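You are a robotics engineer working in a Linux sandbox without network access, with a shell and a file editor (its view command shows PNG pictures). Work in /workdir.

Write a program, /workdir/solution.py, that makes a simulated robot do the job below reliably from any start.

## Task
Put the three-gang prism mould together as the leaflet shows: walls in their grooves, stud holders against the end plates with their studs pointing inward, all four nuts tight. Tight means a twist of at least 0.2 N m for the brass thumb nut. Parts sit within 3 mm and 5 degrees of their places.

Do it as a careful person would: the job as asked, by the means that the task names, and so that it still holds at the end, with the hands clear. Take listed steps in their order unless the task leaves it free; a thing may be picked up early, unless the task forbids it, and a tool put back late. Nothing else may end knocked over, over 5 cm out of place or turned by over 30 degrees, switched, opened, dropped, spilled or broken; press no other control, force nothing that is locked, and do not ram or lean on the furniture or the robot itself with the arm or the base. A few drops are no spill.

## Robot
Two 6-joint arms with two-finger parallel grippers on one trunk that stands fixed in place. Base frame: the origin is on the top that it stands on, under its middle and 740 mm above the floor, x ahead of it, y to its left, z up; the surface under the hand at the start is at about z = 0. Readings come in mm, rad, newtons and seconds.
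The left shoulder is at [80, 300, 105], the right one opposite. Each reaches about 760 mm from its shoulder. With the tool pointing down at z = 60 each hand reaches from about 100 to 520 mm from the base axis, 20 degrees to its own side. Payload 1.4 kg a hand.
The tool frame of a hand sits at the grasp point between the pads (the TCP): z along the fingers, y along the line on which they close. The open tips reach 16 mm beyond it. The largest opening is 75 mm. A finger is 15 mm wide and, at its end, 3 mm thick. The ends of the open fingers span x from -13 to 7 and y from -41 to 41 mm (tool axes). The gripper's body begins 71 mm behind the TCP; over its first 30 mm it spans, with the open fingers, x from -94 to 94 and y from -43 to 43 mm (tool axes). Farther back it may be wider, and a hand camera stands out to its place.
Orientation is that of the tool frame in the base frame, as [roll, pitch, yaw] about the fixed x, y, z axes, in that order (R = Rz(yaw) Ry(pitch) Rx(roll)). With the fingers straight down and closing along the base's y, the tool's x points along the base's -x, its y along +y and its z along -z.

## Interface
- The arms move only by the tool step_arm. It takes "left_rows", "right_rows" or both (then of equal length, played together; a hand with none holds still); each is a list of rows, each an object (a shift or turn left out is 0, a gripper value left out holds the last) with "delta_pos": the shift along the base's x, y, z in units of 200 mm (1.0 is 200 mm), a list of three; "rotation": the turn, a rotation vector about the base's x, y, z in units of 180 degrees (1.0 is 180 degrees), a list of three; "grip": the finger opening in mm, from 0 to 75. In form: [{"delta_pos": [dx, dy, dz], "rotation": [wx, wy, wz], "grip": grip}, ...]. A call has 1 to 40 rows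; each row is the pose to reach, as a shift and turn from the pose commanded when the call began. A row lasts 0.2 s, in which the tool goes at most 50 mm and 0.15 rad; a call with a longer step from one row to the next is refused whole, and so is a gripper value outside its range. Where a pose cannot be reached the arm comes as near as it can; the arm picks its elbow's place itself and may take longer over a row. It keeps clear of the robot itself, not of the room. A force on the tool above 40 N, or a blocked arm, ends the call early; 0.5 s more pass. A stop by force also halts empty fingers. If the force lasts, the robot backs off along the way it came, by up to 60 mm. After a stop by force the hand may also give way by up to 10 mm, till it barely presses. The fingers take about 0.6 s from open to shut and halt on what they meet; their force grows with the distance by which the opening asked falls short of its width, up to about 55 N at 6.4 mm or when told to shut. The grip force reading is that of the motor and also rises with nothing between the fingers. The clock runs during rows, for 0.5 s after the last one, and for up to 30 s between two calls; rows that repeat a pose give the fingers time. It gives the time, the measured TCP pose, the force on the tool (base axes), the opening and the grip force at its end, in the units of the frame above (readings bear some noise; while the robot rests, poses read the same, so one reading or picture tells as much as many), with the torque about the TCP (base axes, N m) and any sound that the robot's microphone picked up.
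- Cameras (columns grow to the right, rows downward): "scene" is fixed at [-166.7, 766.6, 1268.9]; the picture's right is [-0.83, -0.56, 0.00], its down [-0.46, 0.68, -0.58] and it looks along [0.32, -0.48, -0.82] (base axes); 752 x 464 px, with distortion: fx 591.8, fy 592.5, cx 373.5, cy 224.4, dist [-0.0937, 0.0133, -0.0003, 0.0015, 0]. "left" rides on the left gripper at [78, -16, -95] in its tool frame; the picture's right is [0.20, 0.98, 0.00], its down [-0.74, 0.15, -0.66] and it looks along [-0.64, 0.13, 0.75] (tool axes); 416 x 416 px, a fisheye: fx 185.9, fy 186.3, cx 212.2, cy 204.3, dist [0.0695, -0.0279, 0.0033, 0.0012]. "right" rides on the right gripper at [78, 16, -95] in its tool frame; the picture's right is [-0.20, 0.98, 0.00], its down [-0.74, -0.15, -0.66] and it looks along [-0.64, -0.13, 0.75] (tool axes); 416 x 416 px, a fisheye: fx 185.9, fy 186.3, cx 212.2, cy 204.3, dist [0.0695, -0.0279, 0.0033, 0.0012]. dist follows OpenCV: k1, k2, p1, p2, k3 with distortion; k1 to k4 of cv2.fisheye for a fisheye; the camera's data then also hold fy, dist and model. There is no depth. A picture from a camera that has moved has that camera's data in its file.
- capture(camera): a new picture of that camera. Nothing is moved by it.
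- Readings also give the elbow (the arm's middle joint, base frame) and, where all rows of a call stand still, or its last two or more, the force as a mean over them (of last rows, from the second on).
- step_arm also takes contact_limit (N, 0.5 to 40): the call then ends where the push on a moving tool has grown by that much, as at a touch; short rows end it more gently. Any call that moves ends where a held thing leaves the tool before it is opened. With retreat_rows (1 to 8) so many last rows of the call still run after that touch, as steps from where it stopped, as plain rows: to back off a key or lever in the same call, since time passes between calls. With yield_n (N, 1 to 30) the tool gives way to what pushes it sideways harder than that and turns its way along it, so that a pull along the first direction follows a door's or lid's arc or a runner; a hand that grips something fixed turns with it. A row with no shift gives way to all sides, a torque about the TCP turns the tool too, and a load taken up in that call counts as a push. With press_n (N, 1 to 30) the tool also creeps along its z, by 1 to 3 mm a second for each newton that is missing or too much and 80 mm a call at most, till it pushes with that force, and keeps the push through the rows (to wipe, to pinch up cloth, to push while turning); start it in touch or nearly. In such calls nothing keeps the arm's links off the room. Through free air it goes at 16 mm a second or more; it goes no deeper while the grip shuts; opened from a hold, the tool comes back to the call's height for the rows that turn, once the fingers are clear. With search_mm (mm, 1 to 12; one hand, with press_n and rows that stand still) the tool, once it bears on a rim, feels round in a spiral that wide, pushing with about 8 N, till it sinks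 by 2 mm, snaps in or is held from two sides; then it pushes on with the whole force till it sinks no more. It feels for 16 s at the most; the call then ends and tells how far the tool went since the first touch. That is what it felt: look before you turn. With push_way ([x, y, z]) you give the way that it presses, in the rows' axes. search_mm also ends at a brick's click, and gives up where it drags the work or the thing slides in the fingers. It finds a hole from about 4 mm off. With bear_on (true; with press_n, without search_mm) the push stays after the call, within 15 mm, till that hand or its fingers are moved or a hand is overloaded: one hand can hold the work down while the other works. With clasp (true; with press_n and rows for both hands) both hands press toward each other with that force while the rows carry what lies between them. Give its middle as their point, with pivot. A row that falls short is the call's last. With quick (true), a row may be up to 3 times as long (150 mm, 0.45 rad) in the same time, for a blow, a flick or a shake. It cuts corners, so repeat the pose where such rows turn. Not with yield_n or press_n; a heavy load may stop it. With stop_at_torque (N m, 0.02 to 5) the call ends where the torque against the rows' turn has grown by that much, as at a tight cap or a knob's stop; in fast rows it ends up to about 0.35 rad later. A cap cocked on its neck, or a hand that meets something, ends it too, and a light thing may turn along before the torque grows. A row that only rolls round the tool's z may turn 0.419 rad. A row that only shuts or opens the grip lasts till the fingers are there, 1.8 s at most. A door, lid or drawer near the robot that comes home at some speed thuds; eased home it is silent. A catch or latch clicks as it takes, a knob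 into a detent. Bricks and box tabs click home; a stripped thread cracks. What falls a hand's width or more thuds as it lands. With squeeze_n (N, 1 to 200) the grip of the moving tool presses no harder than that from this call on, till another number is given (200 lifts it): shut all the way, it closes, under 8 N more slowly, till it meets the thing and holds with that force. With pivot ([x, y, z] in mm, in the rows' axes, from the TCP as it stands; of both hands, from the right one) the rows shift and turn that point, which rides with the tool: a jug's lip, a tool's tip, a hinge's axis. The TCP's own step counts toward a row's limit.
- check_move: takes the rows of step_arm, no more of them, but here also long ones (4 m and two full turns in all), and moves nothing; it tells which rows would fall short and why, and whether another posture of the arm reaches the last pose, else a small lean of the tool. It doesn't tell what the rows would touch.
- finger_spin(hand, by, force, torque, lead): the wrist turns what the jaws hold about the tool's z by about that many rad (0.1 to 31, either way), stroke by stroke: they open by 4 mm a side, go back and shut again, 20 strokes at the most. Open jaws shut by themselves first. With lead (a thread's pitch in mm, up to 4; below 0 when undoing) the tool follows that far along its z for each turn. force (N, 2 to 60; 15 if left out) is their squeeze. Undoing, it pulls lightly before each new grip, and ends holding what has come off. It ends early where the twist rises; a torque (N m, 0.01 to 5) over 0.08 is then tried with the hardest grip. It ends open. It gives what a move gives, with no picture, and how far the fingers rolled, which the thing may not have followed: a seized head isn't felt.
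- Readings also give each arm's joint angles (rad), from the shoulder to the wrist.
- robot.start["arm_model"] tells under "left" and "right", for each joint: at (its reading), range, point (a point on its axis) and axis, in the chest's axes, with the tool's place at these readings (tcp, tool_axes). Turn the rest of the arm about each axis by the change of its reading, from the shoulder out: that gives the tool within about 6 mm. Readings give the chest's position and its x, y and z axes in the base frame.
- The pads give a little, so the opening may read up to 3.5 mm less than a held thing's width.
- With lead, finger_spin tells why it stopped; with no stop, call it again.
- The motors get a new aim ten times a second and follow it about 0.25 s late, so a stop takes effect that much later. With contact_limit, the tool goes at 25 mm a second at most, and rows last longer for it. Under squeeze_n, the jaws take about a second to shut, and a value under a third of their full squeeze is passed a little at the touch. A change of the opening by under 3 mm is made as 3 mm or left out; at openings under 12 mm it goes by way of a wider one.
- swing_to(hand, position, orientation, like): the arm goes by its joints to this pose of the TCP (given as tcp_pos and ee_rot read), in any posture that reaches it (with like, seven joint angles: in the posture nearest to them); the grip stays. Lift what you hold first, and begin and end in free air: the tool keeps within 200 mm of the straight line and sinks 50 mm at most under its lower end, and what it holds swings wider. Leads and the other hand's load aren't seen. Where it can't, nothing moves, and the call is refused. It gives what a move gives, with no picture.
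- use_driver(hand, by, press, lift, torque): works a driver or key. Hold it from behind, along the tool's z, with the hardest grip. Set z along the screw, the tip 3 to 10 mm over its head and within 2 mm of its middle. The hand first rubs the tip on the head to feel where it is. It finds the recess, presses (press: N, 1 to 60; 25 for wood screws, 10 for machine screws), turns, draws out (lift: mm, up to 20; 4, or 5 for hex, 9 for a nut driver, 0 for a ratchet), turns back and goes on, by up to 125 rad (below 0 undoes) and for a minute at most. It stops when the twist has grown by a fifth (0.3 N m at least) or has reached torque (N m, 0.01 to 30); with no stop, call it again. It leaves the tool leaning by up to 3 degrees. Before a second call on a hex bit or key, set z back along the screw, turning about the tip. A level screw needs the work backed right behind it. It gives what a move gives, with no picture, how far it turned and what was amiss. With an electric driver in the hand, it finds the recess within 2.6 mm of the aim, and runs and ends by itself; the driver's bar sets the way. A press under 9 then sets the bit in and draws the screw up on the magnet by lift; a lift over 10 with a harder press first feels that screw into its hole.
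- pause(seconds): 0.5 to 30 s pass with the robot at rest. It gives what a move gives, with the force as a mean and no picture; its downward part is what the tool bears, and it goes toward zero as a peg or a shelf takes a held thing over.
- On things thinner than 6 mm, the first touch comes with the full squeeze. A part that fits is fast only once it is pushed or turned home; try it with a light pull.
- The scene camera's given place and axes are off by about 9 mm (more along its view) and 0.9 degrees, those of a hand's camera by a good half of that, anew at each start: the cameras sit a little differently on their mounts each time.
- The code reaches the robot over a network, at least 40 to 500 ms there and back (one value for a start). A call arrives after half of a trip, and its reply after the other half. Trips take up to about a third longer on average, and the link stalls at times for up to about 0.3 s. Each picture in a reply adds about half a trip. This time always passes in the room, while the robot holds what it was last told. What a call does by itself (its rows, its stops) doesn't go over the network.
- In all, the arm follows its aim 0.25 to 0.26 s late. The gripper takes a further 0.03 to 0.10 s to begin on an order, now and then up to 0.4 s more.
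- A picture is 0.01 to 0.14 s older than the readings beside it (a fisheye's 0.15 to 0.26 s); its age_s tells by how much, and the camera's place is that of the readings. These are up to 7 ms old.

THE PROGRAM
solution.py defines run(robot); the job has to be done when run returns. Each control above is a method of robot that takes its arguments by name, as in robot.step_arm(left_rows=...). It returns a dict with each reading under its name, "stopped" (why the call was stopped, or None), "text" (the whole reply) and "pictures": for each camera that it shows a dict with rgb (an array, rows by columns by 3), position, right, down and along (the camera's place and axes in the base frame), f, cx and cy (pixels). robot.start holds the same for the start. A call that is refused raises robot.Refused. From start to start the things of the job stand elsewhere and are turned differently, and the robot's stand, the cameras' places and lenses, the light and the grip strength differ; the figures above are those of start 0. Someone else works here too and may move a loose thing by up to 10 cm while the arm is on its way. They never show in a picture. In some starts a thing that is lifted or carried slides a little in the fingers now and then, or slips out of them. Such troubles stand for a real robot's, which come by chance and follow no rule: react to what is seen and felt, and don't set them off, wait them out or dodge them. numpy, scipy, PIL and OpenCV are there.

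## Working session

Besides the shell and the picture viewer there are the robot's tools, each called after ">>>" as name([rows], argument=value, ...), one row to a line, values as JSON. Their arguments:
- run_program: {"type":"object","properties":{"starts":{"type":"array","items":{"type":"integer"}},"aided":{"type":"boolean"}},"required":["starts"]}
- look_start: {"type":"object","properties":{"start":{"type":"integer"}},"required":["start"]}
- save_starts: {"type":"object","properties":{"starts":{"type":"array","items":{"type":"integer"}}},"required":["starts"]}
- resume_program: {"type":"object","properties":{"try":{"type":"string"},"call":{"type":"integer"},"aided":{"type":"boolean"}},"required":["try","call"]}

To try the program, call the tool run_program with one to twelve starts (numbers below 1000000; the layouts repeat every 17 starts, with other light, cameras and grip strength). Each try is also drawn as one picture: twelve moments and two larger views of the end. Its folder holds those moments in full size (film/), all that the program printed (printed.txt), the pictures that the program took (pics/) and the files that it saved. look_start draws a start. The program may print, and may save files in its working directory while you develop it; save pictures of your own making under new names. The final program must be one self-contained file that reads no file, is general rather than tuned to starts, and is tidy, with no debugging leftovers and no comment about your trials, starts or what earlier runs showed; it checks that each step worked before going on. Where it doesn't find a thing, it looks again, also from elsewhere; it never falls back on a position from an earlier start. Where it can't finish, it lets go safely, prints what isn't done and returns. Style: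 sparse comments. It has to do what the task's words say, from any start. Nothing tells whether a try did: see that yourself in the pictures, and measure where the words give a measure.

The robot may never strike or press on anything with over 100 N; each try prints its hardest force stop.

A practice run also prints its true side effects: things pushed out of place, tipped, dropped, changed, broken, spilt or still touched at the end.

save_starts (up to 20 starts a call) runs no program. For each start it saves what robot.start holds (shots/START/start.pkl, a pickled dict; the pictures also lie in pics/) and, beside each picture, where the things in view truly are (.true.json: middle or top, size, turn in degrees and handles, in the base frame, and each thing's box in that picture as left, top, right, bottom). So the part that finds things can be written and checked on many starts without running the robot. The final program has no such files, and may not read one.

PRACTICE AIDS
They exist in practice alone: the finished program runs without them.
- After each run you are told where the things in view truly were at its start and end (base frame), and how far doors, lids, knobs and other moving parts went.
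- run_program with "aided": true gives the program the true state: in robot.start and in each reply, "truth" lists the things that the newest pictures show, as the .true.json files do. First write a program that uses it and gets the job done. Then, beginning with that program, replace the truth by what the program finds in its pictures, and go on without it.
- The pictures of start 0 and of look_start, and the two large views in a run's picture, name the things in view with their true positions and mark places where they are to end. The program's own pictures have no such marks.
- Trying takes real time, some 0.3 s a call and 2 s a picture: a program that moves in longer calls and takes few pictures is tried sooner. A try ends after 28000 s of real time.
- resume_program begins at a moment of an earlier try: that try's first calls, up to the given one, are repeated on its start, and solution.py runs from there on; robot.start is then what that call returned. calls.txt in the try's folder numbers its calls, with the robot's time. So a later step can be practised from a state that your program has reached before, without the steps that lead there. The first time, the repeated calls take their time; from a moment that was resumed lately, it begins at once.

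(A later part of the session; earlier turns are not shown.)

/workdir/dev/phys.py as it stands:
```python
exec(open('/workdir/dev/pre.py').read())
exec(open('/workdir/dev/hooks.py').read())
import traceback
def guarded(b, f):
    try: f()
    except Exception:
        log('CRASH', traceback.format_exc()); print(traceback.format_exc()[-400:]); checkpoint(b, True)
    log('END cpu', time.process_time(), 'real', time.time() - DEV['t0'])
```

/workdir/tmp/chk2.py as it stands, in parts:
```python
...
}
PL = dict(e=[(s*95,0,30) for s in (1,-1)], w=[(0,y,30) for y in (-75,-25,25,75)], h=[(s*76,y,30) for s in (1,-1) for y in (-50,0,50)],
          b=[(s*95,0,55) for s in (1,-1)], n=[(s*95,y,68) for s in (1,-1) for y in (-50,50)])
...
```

>>> run_program(starts=[143,144,145,146,147,149,150,151,152,153,199,205])

```text
start 143: the program ran to its end; ended at 2157 s after 1113 calls; force stops 0; side effects: none; picture: runs/064_start143/film.png
truly, at the start (base frame, mm): studded base plate middle [387.0, -43.0, 34.0], turned -96.0 degrees; grooved end plate middle [421.0, 497.0, 20.0], turned 110.0 degrees; grooved end plate middle [269.0, 420.0, 20.0], turned 87.0 degrees; mould wall middle [247.0, 289.0, 20.0], turned -95.0 degrees; mould wall middle [331.0, 253.0, 20.0], turned -91.0 degrees; mould wall middle [374.0, 249.0, 20.0], turned -86.0 degrees; mould wall middle [466.0, 271.0, 20.0], turned 101.0 degrees; brass stud holder middle [197.0, -184.0, 20.0], turned 104.0 degrees; brass stud holder middle [252.0, -339.0, 28.0], turned -87.0 degrees; brass stud holder middle [255.0, -399.0, 28.0], turned -87.0 degrees; brass stud holder middle [320.0, -261.0, 28.0], turned 93.0 degrees; brass stud holder middle [323.0, -321.0, 28.0], turned 93.0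 degrees; brass stud holder middle [326.0, -381.0, 28.0], turned 93.0 degrees; blue clamp bar middle [434.0, -468.0, 5.0], turned -28.0 degrees; blue clamp bar middle [247.0, -518.0, 5.0], turned -65.0 degrees; brass thumb nut middle [142.0, 173.0, 8.0], turned 120.0 degrees
truly, at the end (base frame, mm): studded base plate middle [387.0, -43.0, 34.0], turned -96.0 degrees; grooved end plate middle [377.0, -138.0, 30.0], turned -96.0 degrees; grooved end plate middle [397.0, 50.0, 30.0], turned 84.0 degrees; mould wall middle [362.0, -41.0, 30.0], turned 84.0 degrees; mould wall middle [462.0, -52.0, 30.0], turned -96.0 degrees; mould wall middle [412.0, -47.0, 30.0], turned -96.0 degrees; mould wall middle [312.0, -36.0, 30.0], turned 84.0 degrees; brass stud holder middle [328.0, -114.0, 30.0], turned 84.0 degrees; brass stud holder middle [345.0, 37.0, 30.0], turned -96.0 degrees; brass stud holder middle [395.0, 32.0, 30.0], turned -96.0 degrees; brass stud holder middle [445.0, 27.0, 30.0], turned -96.0 degrees; brass stud holder middle [429.0, -125.0, 30.0], turned 84.0 degrees; brass stud holder middle [379.0, -120.0, 30.0], turned 84.0 degrees; blue clamp bar middle [376.0, -138.0, 55.0], turned 84.0 degrees; blue clamp bar middle [398.0, 51.0, 55.0], turned -95.0 degrees; brass thumb nut middle [427.0, -143.0, 68.0], turned 88.0 degrees
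The mould is put together and its four nuts are tight.

start 144: the program ran to its end; ended at 2327 s after 1183 calls; force stops 0; side effects: none; picture: runs/064_start144/film.png
truly, at the start (base frame, mm): studded base plate middle [383.0, 91.0, 34.0], turned -93.0 degrees; grooved end plate middle [322.0, 568.0, 20.0], turned -109.0 degrees; grooved end plate middle [258.0, 482.0, 20.0], turned 71.0 degrees; mould wall middle [225.0, 271.0, 20.0], turned -106.0 degrees; mould wall middle [308.0, 332.0, 20.0], turned -91.0 degrees; mould wall middle [372.0, 332.0, 20.0], turned -75.0 degrees; mould wall middle [488.0, 482.0, 20.0], turned -48.0 degrees; brass stud holder middle [236.0, -183.0, 28.0], turned -83.0 degrees; brass stud holder middle [243.0, -243.0, 28.0], turned -83.0 degrees; brass stud holder middle [250.0, -302.0, 28.0], turned -83.0 degrees; brass stud holder middle [306.0, -160.0, 28.0], turned 97.0 degrees; brass stud holder middle [313.0, -219.0, 28.0], turned 97.0 degrees; brass stud holder middle [320.0, -279.0, 28.0], turned 97.0 degrees; blue clamp bar middle [326.0, -476.0, 5.0], turned 85.0 degrees; blue clamp bar middle [390.0, -381.0, 5.0], turned -89.0 degrees; brass thumb nut middle [163.0, 158.0, 8.0], turned 21.0 degrees
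truly, at the end (base frame, mm): studded base plate middle [383.0, 91.0, 34.0], turned -93.0 degrees; grooved end plate middle [379.0, -3.0, 30.0], turned -93.0 degrees; grooved end plate middle [388.0, 186.0, 30.0], turned 88.0 degrees; mould wall middle [359.0, 92.0, 30.0], turned 87.0 degrees; mould wall middle [459.0, 88.0, 30.0], turned -93.0 degrees; mould wall middle [409.0, 90.0, 30.0], turned 87.0 degrees; mould wall middle [308.0, 95.0, 30.0], turned 87.0 degrees; brass stud holder middle [431.0, 13.0, 30.0], turned 87.0 degrees; brass stud holder middle [330.0, 18.0, 30.0], turned 87.0 degrees; brass stud holder middle [380.0, 15.0, 30.0], turned 87.0 degrees; brass stud holder middle [337.0, 169.0, 30.0], turned -92.0 degrees; brass stud holder middle [388.0, 167.0, 30.0], turned -92.0 degrees; brass stud holder middle [437.0, 165.0, 30.0], turned -93.0 degrees; blue clamp bar middle [388.0, 186.0, 55.0], turned 87.0 degrees; blue clamp bar middle [380.0, -4.0, 55.0], turned -93.0 degrees; brass thumb nut middle [438.0, 184.0, 68.0], turned 98.0 degrees
The mould is put together and its four nuts are tight.

start 145: the program ran to its end; ended at 2218 s after 1169 calls; force stops 0; side effects: none; picture: runs/064_start145/film.png
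truly, at the start (base frame, mm): studded base plate middle [328.0, -38.0, 34.0], turned -79.0 degrees; grooved end plate middle [164.0, 449.0, 20.0], turned -107.0 degrees; grooved end plate middle [356.0, 400.0, 20.0], turned 87.0 degrees; mould wall middle [146.0, 207.0, 20.0], turned -96.0 degrees; mould wall middle [229.0, 221.0, 20.0], turned -88.0 degrees; mould wall middle [338.0, 258.0, 20.0], turned -58.0 degrees; mould wall middle [445.0, 238.0, 20.0], turned -93.0 degrees; brass stud holder middle [246.0, -250.0, 28.0], turned -84.0 degrees; brass stud holder middle [252.0, -310.0, 28.0], turned -84.0 degrees; brass stud holder middle [258.0, -370.0, 28.0], turned -84.0 degrees; brass stud holder middle [316.0, -228.0, 28.0], turned 96.0 degrees; brass stud holder middle [322.0, -288.0, 28.0], turned 96.0 degrees; brass stud holder middle [328.0, -348.0, 28.0], turned 96.0 degrees; blue clamp bar middle [465.0, -439.0, 5.0], turned 112.0 degrees; blue clamp bar middle [264.0, -490.0, 5.0], turned 106.0 degrees; brass thumb nut middle [38.0, 138.0, 8.0], turned -66.0 degrees
truly, at the end (base frame, mm): studded base plate middle [328.0, -38.0, 34.0], turned -79.0 degrees; grooved end plate middle [345.0, -131.0, 30.0], turned -80.0 degrees; grooved end plate middle [310.0, 55.0, 30.0], turned 101.0 degrees; mould wall middle [254.0, -52.0, 30.0], turned 101.0 degrees; mould wall middle [353.0, -34.0, 30.0], turned -79.0 degrees; mould wall middle [402.0, -25.0, 30.0], turned -79.0 degrees; mould wall middle [304.0, -43.0, 30.0], turned -79.0 degrees; brass stud holder middle [293.0, -122.0, 30.0], turned 100.0 degrees; brass stud holder middle [264.0, 27.0, 30.0], turned -79.0 degrees; brass stud holder middle [314.0, 37.0, 30.0], turned -79.0 degrees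; brass stud holder middle [392.0, -104.0, 30.0], turned 101.0 degrees; brass stud holder middle [364.0, 46.0, 30.0], turned -79.0 degrees; brass stud holder middle [342.0, -113.0, 30.0], turned 100.0 degrees; blue clamp bar middle [346.0, -131.0, 55.0], turned 100.0 degrees; blue clamp bar middle [311.0, 55.0, 55.0], turned 101.0 degrees; brass thumb nut middle [261.0, 46.0, 68.0], turned 91.0 degrees
The mould is put together and its four nuts are tight.

start 146: the program ran to its end; ended at 2244 s after 1156 calls; force stops 0; side effects: none; picture: runs/064_start146/film.png
truly, at the start (base frame, mm): studded base plate middle [354.0, -44.0, 34.0], turned -82.0 degrees; grooved end plate middle [215.0, 496.0, 20.0], turned -50.0 degrees; grooved end plate middle [357.0, 394.0, 20.0], turned 84.0 degrees; mould wall middle [261.0, 224.0, 20.0], turned -100.0 degrees; mould wall middle [304.0, 206.0, 20.0], turned -90.0 degrees; mould wall middle [335.0, 260.0, 20.0], turned -88.0 degrees; mould wall middle [454.0, 291.0, 20.0], turned -141.0 degrees; brass stud holder middle [267.0, -243.0, 28.0], turned -91.0 degrees; brass stud holder middle [266.0, -303.0, 28.0], turned -91.0 degrees; brass stud holder middle [266.0, -363.0, 28.0], turned -91.0 degrees; brass stud holder middle [339.0, -229.0, 28.0], turned 89.0 degrees; brass stud holder middle [339.0, -289.0, 28.0], turned 89.0 degrees; brass stud holder middle [477.0, -378.0, 20.0], turned -44.0 degrees; blue clamp bar middle [177.0, -440.0, 5.0], turned -89.0 degrees; blue clamp bar middle [367.0, -514.0, 5.0], turned 39.0 degrees; brass thumb nut middle [128.0, 48.0, 8.0], turned 168.0 degrees
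truly, at the end (base frame, mm): studded base plate middle [354.0, -44.0, 34.0], turned -82.0 degrees; grooved end plate middle [367.0, -138.0, 30.0], turned -82.0 degrees; grooved end plate middle [341.0, 50.0, 30.0], turned 98.0 degrees; mould wall middle [378.0, -41.0, 30.0], turned -82.0 degrees; mould wall middle [329.0, -48.0, 30.0], turned -82.0 degrees; mould wall middle [279.0, -55.0, 30.0], turned -82.0 degrees; mould wall middle [428.0, -33.0, 30.0], turned 98.0 degrees; brass stud holder middle [343.0, 31.0, 30.0], turned -81.0 degrees; brass stud holder middle [293.0, 25.0, 30.0], turned -82.0 degrees; brass stud holder middle [365.0, -119.0, 30.0], turned 98.0 degrees; brass stud holder middle [414.0, -112.0, 30.0], turned 98.0 degrees; brass stud holder middle [315.0, -127.0, 30.0], turned 98.0 degrees; blue clamp bar middle [368.0, -138.0, 55.0], turned -82.0 degrees; blue clamp bar middle [341.0, 50.0, 55.0], turned 99.0 degrees; brass thumb nut middle [417.0, -130.0, 68.0], turned -7.0 degrees; brass thumb nut middle [290.0, 43.0, 68.0], turned 3.0 degrees
The mould is put together and its four nuts are tight.

start 147: the program ran to its end; ended at 2166 s after 1178 calls; force stops 0; side effects: none; picture: runs/064_start147/film.png
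truly, at the start (base frame, mm): studded base plate middle [399.0, -50.0, 34.0], turned -93.0 degrees; grooved end plate middle [155.0, 475.0, 20.0], turned 120.0 degrees; grooved end plate middle [344.0, 411.0, 20.0], turned 72.0 degrees; mould wall middle [247.0, 160.0, 20.0], turned -89.0 degrees; mould wall middle [304.0, 224.0, 20.0], turned -95.0 degrees; mould wall middle [356.0, 232.0, 20.0], turned 84.0 degrees; mould wall middle [405.0, 225.0, 20.0], turned -86.0 degrees; brass stud holder middle [269.0, -234.0, 28.0], turned -93.0 degrees; brass stud holder middle [266.0, -294.0, 28.0], turned -93.0 degrees; brass stud holder middle [263.0, -353.0, 28.0], turned -93.0 degrees; brass stud holder middle [342.0, -222.0, 28.0], turned 87.0 degrees; brass stud holder middle [339.0, -282.0, 28.0], turned 87.0 degrees; brass stud holder middle [336.0, -342.0, 28.0], turned 87.0 degrees; blue clamp bar middle [198.0, -532.0, 5.0], turned 170.0 degrees; blue clamp bar middle [468.0, -459.0, 5.0], turned 124.0 degrees; brass thumb nut middle [95.0, -10.0, 8.0], turned -70.0 degrees
truly, at the end (base frame, mm): studded base plate middle [400.0, -50.0, 34.0], turned -93.0 degrees; grooved end plate middle [396.0, -145.0, 30.0], turned -93.0 degrees; grooved end plate middle [405.0, 45.0, 30.0], turned 87.0 degrees; mould wall middle [475.0, -54.0, 30.0], turned -93.0 degrees; mould wall middle [425.0, -52.0, 30.0], turned -93.0 degrees; mould wall middle [375.0, -49.0, 30.0], turned 87.0 degrees; mould wall middle [325.0, -46.0, 30.0], turned -93.0 degrees; brass stud holder middle [454.0, 23.0, 30.0], turned -93.0 degrees; brass stud holder middle [405.0, 26.0, 30.0], turned -93.0 degrees; brass stud holder middle [355.0, 29.0, 30.0], turned -93.0 degrees; brass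 stud holder middle [346.0, -124.0, 30.0], turned 87.0 degrees; brass stud holder middle [447.0, -129.0, 30.0], turned 87.0 degrees; brass stud holder middle [396.0, -126.0, 30.0], turned 87.0 degrees; blue clamp bar middle [405.0, 45.0, 55.0], turned -92.0 degrees; blue clamp bar middle [396.0, -145.0, 55.0], turned 87.0 degrees; brass thumb nut middle [445.0, -147.0, 68.0], turned -97.0 degrees
The mould is put together and its four nuts are tight.

start 149: the program ran to its end; ended at 2206 s after 1089 calls; force stops 0; side effects: none; picture: runs/064_start149/film.png
truly, at the start (base frame, mm): studded base plate middle [349.0, -23.0, 34.0], turned -88.0 degrees; grooved end plate middle [318.0, 466.0, 20.0], turned -67.0 degrees; grooved end plate middle [388.0, 395.0, 20.0], turned 95.0 degrees; mould wall middle [243.0, 212.0, 20.0], turned -95.0 degrees; mould wall middle [387.0, 245.0, 20.0], turned -88.0 degrees; mould wall middle [326.0, 250.0, 20.0], turned -102.0 degrees; mould wall middle [506.0, 307.0, 20.0], turned 21.0 degrees; brass stud holder middle [276.0, -214.0, 28.0], turned -118.0 degrees; brass stud holder middle [248.0, -268.0, 28.0], turned -118.0 degrees; brass stud holder middle [220.0, -321.0, 28.0], turned -118.0 degrees; brass stud holder middle [347.0, -235.0, 28.0], turned 62.0 degrees; brass stud holder middle [319.0, -288.0, 28.0], turned 62.0 degrees; brass stud holder middle [291.0, -341.0, 28.0], turned 62.0 degrees; blue clamp bar middle [300.0, -429.0, 5.0], turned 88.0 degrees; blue clamp bar middle [284.0, -551.0, 5.0], turned 127.0 degrees; brass thumb nut middle [88.0, 117.0, 8.0], turned 102.0 degrees
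truly, at the end (base frame, mm): studded base plate middle [349.0, -23.0, 34.0], turned -88.0 degrees; grooved end plate middle [352.0, -118.0, 30.0], turned -88.0 degrees; grooved end plate middle [347.0, 71.0, 30.0], turned 92.0 degrees; mould wall middle [374.0, -23.0, 30.0], turned -88.0 degrees; mould wall middle [274.0, -26.0, 30.0], turned -88.0 degrees; mould wall middle [324.0, -24.0, 30.0], turned 92.0 degrees; mould wall middle [425.0, -21.0, 30.0], turned -88.0 degrees; brass stud holder middle [348.0, 52.0, 30.0], turned -88.0 degrees; brass stud holder middle [297.0, 51.0, 30.0], turned -88.0 degrees; brass stud holder middle [302.0, -101.0, 30.0], turned 92.0 degrees; brass stud holder middle [352.0, -100.0, 30.0], turned 92.0 degrees; brass stud holder middle [401.0, -98.0, 30.0], turned 92.0 degrees; brass stud holder middle [398.0, 54.0, 30.0], turned -88.0 degrees; blue clamp bar middle [347.0, 72.0, 55.0], turned 93.0 degrees; blue clamp bar middle [352.0, -118.0, 55.0], turned -88.0 degrees; brass thumb nut middle [402.0, -116.0, 68.0], turned 85.0 degrees
The mould is put together and its four nuts are tight.

start 150: the program ran to its end; ended at 2262 s after 1061 calls; force stops 0; side effects: none; picture: runs/064_start150/film.png
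truly, at the start (base frame, mm): studded base plate middle [341.0, -90.0, 34.0], turned -90.0 degrees; grooved end plate middle [272.0, 408.0, 20.0], turned 121.0 degrees; grooved end plate middle [281.0, 316.0, 20.0], turned 96.0 degrees; mould wall middle [115.0, 62.0, 20.0], turned -115.0 degrees; mould wall middle [265.0, 193.0, 20.0], turned -81.0 degrees; mould wall middle [323.0, 154.0, 20.0], turned -98.0 degrees; mould wall middle [508.0, 280.0, 20.0], turned -139.0 degrees; brass stud holder middle [252.0, -286.0, 28.0], turned -91.0 degrees; brass stud holder middle [252.0, -346.0, 28.0], turned -91.0 degrees; brass stud holder middle [167.0, -400.0, 20.0], turned 130.0 degrees; brass stud holder middle [324.0, -272.0, 28.0], turned 89.0 degrees; brass stud holder middle [435.0, -285.0, 20.0], turned -64.0 degrees; brass stud holder middle [444.0, -437.0, 20.0], turned -179.0 degrees; blue clamp bar middle [438.0, -524.0, 5.0], turned -86.0 degrees; blue clamp bar middle [346.0, -625.0, 5.0], turned -124.0 degrees; brass thumb nut middle [192.0, 53.0, 8.0], turned -91.0 degrees
truly, at the end (base frame, mm): studded base plate middle [341.0, -90.0, 34.0], turned -90.0 degrees; grooved end plate middle [341.0, 5.0, 30.0], turned 90.0 degrees; grooved end plate middle [342.0, -185.0, 30.0], turned -90.0 degrees; mould wall middle [266.0, -91.0, 30.0], turned 90.0 degrees; mould wall middle [366.0, -90.0, 30.0], turned 90.0 degrees; mould wall middle [416.0, -90.0, 30.0], turned 90.0 degrees; mould wall middle [316.0, -90.0, 30.0], turned 90.0 degrees; brass stud holder middle [291.0, -14.0, 30.0], turned -90.0 degrees; brass stud holder middle [291.0, -167.0, 30.0], turned 90.0 degrees; brass stud holder middle [341.0, -166.0, 30.0], turned 90.0 degrees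; brass stud holder middle [392.0, -166.0, 30.0], turned 90.0 degrees; brass stud holder middle [390.0, -14.0, 30.0], turned -90.0 degrees; brass stud holder middle [341.0, -14.0, 30.0], turned -90.0 degrees; blue clamp bar middle [341.0, 5.0, 55.0], turned -89.0 degrees; blue clamp bar middle [341.0, -185.0, 55.0], turned -90.0 degrees; brass thumb nut middle [391.0, -184.0, 68.0], turned 20.0 degrees
The mould is put together and its four nuts are tight.

start 151: the program ran to its end; ended at 2140 s after 1176 calls; force stops 0; side effects: none; picture: runs/064_start151/film.png
truly, at the start (base frame, mm): studded base plate middle [356.0, -41.0, 34.0], turned -96.0 degrees; grooved end plate middle [350.0, 480.0, 20.0], turned 41.0 degrees; grooved end plate middle [231.0, 362.0, 20.0], turned 90.0 degrees; mould wall middle [268.0, 217.0, 20.0], turned -90.0 degrees; mould wall middle [309.0, 229.0, 20.0], turned -92.0 degrees; mould wall middle [374.0, 214.0, 20.0], turned -93.0 degrees; mould wall middle [548.0, 254.0, 20.0], turned -170.0 degrees; brass stud holder middle [289.0, -234.0, 28.0], turned -86.0 degrees; brass stud holder middle [293.0, -294.0, 28.0], turned -86.0 degrees; brass stud holder middle [297.0, -354.0, 28.0], turned -86.0 degrees; brass stud holder middle [360.0, -215.0, 28.0], turned 94.0 degrees; brass stud holder middle [364.0, -275.0, 28.0], turned 94.0 degrees; brass stud holder middle [368.0, -334.0, 28.0], turned 94.0 degrees; blue clamp bar middle [231.0, -478.0, 5.0], turned -78.0 degrees; blue clamp bar middle [525.0, -510.0, 5.0], turned 152.0 degrees; brass thumb nut middle [100.0, 42.0, 8.0], turned -123.0 degrees
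truly, at the end (base frame, mm): studded base plate middle [356.0, -41.0, 34.0], turned -96.0 degrees; grooved end plate middle [366.0, 53.0, 30.0], turned 84.0 degrees; grooved end plate middle [347.0, -136.0, 30.0], turned -96.0 degrees; mould wall middle [381.0, -44.0, 30.0], turned -96.0 degrees; mould wall middle [432.0, -49.0, 30.0], turned -96.0 degrees; mould wall middle [332.0, -39.0, 30.0], turned -96.0 degrees; mould wall middle [282.0, -34.0, 30.0], turned 84.0 degrees; brass stud holder middle [414.0, 30.0, 30.0], turned -96.0 degrees; brass stud holder middle [364.0, 34.0, 30.0], turned -95.0 degrees; brass stud holder middle [314.0, 39.0, 30.0], turned -95.0 degrees; brass stud holder middle [299.0, -112.0, 30.0], turned 84.0 degrees; brass stud holder middle [399.0, -122.0, 30.0], turned 84.0 degrees; brass stud holder middle [349.0, -117.0, 30.0], turned 84.0 degrees; blue clamp bar middle [366.0, 54.0, 55.0], turned 85.0 degrees; blue clamp bar middle [347.0, -136.0, 55.0], turned -96.0 degrees; brass thumb nut middle [397.0, -141.0, 68.0], turned -68.0 degrees
The mould is put together and its four nuts are tight.

start 152: the program ran to its end; ended at 2337 s after 1128 calls; force stops 0; side effects: none; picture: runs/064_start152/film.png
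truly, at the start (base frame, mm): studded base plate middle [379.0, -35.0, 34.0], turned -85.0 degrees; grooved end plate middle [150.0, 479.0, 20.0], turned -137.0 degrees; grooved end plate middle [343.0, 395.0, 20.0], turned 109.0 degrees; mould wall middle [206.0, 256.0, 20.0], turned -85.0 degrees; mould wall middle [302.0, 229.0, 20.0], turned -77.0 degrees; mould wall middle [358.0, 240.0, 20.0], turned -89.0 degrees; mould wall middle [492.0, 314.0, 20.0], turned -16.0 degrees; brass stud holder middle [268.0, -239.0, 28.0], turned -86.0 degrees; brass stud holder middle [272.0, -299.0, 28.0], turned -86.0 degrees; brass stud holder middle [277.0, -358.0, 28.0], turned -86.0 degrees; brass stud holder middle [339.0, -219.0, 28.0], turned 94.0 degrees; brass stud holder middle [343.0, -279.0, 28.0], turned 94.0 degrees; brass stud holder middle [347.0, -338.0, 28.0], turned 94.0 degrees; blue clamp bar middle [516.0, -392.0, 5.0], turned 122.0 degrees; blue clamp bar middle [82.0, -424.0, 5.0], turned 100.0 degrees; brass thumb nut middle [64.0, 105.0, 8.0], turned 67.0 degrees
truly, at the end (base frame, mm): studded base plate middle [379.0, -34.0, 34.0], turned -85.0 degrees; grooved end plate middle [387.0, -129.0, 30.0], turned -85.0 degrees; grooved end plate middle [371.0, 60.0, 30.0], turned 95.0 degrees; mould wall middle [304.0, -41.0, 30.0], turned -85.0 degrees; mould wall middle [454.0, -28.0, 30.0], turned -85.0 degrees; mould wall middle [354.0, -37.0, 30.0], turned -85.0 degrees; mould wall middle [404.0, -33.0, 30.0], turned -85.0 degrees; brass stud holder middle [323.0, 37.0, 30.0], turned -85.0 degrees; brass stud holder middle [335.0, -115.0, 30.0], turned 95.0 degrees; brass stud holder middle [373.0, 41.0, 30.0], turned -85.0 degrees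; brass stud holder middle [436.0, -106.0, 30.0], turned 95.0 degrees; brass stud holder middle [422.0, 46.0, 30.0], turned -85.0 degrees; brass stud holder middle [386.0, -110.0, 30.0], turned 95.0 degrees; blue clamp bar middle [371.0, 60.0, 55.0], turned 96.0 degrees; blue clamp bar middle [388.0, -129.0, 55.0], turned -85.0 degrees; brass thumb nut middle [437.0, -125.0, 68.0], turned -1.0 degrees
The mould is put together and its four nuts are tight.

start 153: the program ran to its end; ended at 2719 s after 1165 calls; force stops 0; side effects: none; picture: runs/064_start153/film.png
truly, at the start (base frame, mm): studded base plate middle [385.0, -34.0, 34.0], turned -96.0 degrees; grooved end plate middle [460.0, 462.0, 20.0], turned 65.0 degrees; grooved end plate middle [245.0, 380.0, 20.0], turned -90.0 degrees; mould wall middle [199.0, 246.0, 20.0], turned -115.0 degrees; mould wall middle [278.0, 263.0, 20.0], turned -80.0 degrees; mould wall middle [338.0, 222.0, 20.0], turned -91.0 degrees; mould wall middle [442.0, 245.0, 20.0], turned 120.0 degrees; brass stud holder middle [244.0, -222.0, 28.0], turned -93.0 degrees; brass stud holder middle [241.0, -282.0, 28.0], turned -93.0 degrees; brass stud holder middle [238.0, -342.0, 28.0], turned -93.0 degrees; brass stud holder middle [316.0, -211.0, 28.0], turned 87.0 degrees; brass stud holder middle [313.0, -271.0, 28.0], turned 87.0 degrees; brass stud holder middle [310.0, -331.0, 28.0], turned 87.0 degrees; blue clamp bar middle [388.0, -407.0, 5.0], turned -91.0 degrees; blue clamp bar middle [295.0, -561.0, 5.0], turned 117.0 degrees; brass thumb nut middle [138.0, 49.0, 8.0], turned 83.0 degrees
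truly, at the end (base frame, mm): studded base plate middle [385.0, -34.0, 34.0], turned -96.0 degrees; grooved end plate middle [395.0, 60.0, 30.0], turned 84.0 degrees; grooved end plate middle [376.0, -128.0, 30.0], turned -96.0 degrees; mould wall middle [311.0, -26.0, 30.0], turned 84.0 degrees; mould wall middle [361.0, -32.0, 30.0], turned -96.0 degrees; mould wall middle [461.0, -42.0, 30.0], turned 84.0 degrees; mould wall middle [411.0, -37.0, 30.0], turned 84.0 degrees; brass stud holder middle [393.0, 42.0, 30.0], turned -96.0 degrees; brass stud holder middle [378.0, -110.0, 30.0], turned 84.0 degrees; brass stud holder middle [328.0, -105.0, 30.0], turned 84.0 degrees; brass stud holder middle [428.0, -115.0, 30.0], turned 84.0 degrees; brass stud holder middle [444.0, 36.0, 30.0], turned -96.0 degrees; brass stud holder middle [344.0, 47.0, 30.0], turned -96.0 degrees; blue clamp bar middle [396.0, 61.0, 55.0], turned -95.0 degrees; blue clamp bar middle [376.0, -129.0, 55.0], turned 85.0 degrees; brass thumb nut middle [345.0, 66.0, 68.0], turned 174.0 degrees
The mould is put together and its four nuts are tight.

start 199: the program ran to its end; ended at 2304 s after 1281 calls; force stops 0; side effects: none; picture: runs/064_start199/film.png
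truly, at the start (base frame, mm): studded base plate middle [399.0, -29.0, 34.0], turned -90.0 degrees; grooved end plate middle [263.0, 463.0, 20.0], turned 73.0 degrees; grooved end plate middle [248.0, 401.0, 20.0], turned 91.0 degrees; mould wall middle [221.0, 121.0, 20.0], turned -102.0 degrees; mould wall middle [297.0, 205.0, 20.0], turned -74.0 degrees; mould wall middle [376.0, 207.0, 20.0], turned -81.0 degrees; mould wall middle [491.0, 263.0, 20.0], turned 97.0 degrees; brass stud holder middle [306.0, -194.0, 24.0], turned -5.0 degrees; brass stud holder middle [304.0, -307.0, 28.0], turned -96.0 degrees; brass stud holder middle [297.0, -366.0, 28.0], turned -96.0 degrees; brass stud holder middle [423.0, -205.0, 20.0], turned 149.0 degrees; brass stud holder middle [377.0, -300.0, 28.0], turned 84.0 degrees; brass stud holder middle [415.0, -363.0, 24.0], turned 87.0 degrees; blue clamp bar middle [258.0, -534.0, 5.0], turned -125.0 degrees; blue clamp bar middle [224.0, -288.0, 5.0], turned -176.0 degrees; brass thumb nut middle [77.0, 23.0, 8.0], turned 45.0 degrees
truly, at the end (base frame, mm): studded base plate middle [399.0, -29.0, 34.0], turned -90.0 degrees; grooved end plate middle [400.0, 66.0, 30.0], turned 90.0 degrees; grooved end plate middle [399.0, -124.0, 30.0], turned -91.0 degrees; mould wall middle [475.0, -30.0, 30.0], turned -90.0 degrees; mould wall middle [424.0, -29.0, 30.0], turned -90.0 degrees; mould wall middle [374.0, -29.0, 30.0], turned -90.0 degrees; mould wall middle [324.0, -29.0, 30.0], turned 90.0 degrees; brass stud holder middle [399.0, -105.0, 30.0], turned 90.0 degrees; brass stud holder middle [450.0, 47.0, 30.0], turned -90.0 degrees; brass stud holder middle [349.0, 47.0, 30.0], turned -90.0 degrees; brass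 stud holder middle [400.0, 47.0, 30.0], turned -90.0 degrees; brass stud holder middle [348.0, -105.0, 30.0], turned 90.0 degrees; brass stud holder middle [449.0, -105.0, 30.0], turned 90.0 degrees; blue clamp bar middle [400.0, 67.0, 55.0], turned 90.0 degrees; blue clamp bar middle [399.0, -124.0, 55.0], turned -90.0 degrees; brass thumb nut middle [449.0, -124.0, 68.0], turned -52.0 degrees
The mould is put together and its four nuts are tight.

start 205: the program ran to its end; ended at 2467 s after 1278 calls; force stops 0; side effects: none; picture: runs/064_start205/film.png
truly, at the start (base frame, mm): studded base plate middle [401.0, 137.0, 34.0], turned -139.0 degrees; grooved end plate middle [713.0, 519.0, 20.0], turned 61.0 degrees; grooved end plate middle [693.0, 444.0, 20.0], turned 49.0 degrees; mould wall middle [492.0, 458.0, 20.0], turned -155.0 degrees; mould wall middle [546.0, 399.0, 20.0], turned -136.0 degrees; mould wall middle [567.0, 313.0, 20.0], turned -132.0 degrees; mould wall middle [715.0, 258.0, 20.0], turned 168.0 degrees; brass stud holder middle [149.0, 12.0, 28.0], turned -139.0 degrees; brass stud holder middle [104.0, -28.0, 28.0], turned -139.0 degrees; brass stud holder middle [253.0, 6.0, 28.0], turned 41.0 degrees; brass stud holder middle [207.0, -33.0, 28.0], turned 41.0 degrees; brass stud holder middle [162.0, -72.0, 28.0], turned 41.0 degrees; blue clamp bar middle [189.0, -180.0, 5.0], turned 141.0 degrees; blue clamp bar middle [-41.0, -87.0, 5.0], turned 45.0 degrees; brass thumb nut middle [345.0, 411.0, 8.0], turned 59.0 degrees; brass thumb nut middle [234.0, 308.0, 8.0], turned -81.0 degrees
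truly, at the end (base frame, mm): studded base plate middle [401.0, 137.0, 34.0], turned -139.0 degrees; grooved end plate middle [472.0, 198.0, 30.0], turned 41.0 degrees; grooved end plate middle [328.0, 75.0, 30.0], turned -140.0 degrees; mould wall middle [450.0, 80.0, 30.0], turned -140.0 degrees; mould wall middle [417.0, 118.0, 30.0], turned -140.0 degrees; mould wall middle [384.0, 156.0, 30.0], turned -140.0 degrees; mould wall middle [351.0, 194.0, 30.0], turned -139.0 degrees; brass stud holder middle [309.0, 125.0, 30.0], turned 40.0 degrees; brass stud holder middle [459.0, 186.0, 30.0], turned -139.0 degrees; brass stud holder middle [342.0, 87.0, 30.0], turned 41.0 degrees; brass stud holder middle [492.0, 148.0, 30.0], turned -139.0 degrees; brass stud holder middle [426.0, 224.0, 30.0], turned -139.0 degrees; brass stud holder middle [375.0, 49.0, 30.0], turned 41.0 degrees; blue clamp bar middle [474.0, 199.0, 55.0], turned -139.0 degrees; blue clamp bar middle [328.0, 75.0, 55.0], turned 41.0 degrees; brass thumb nut middle [505.0, 161.0, 68.0], turned 40.0 degrees
The mould is put together and its four nuts are tight.
```

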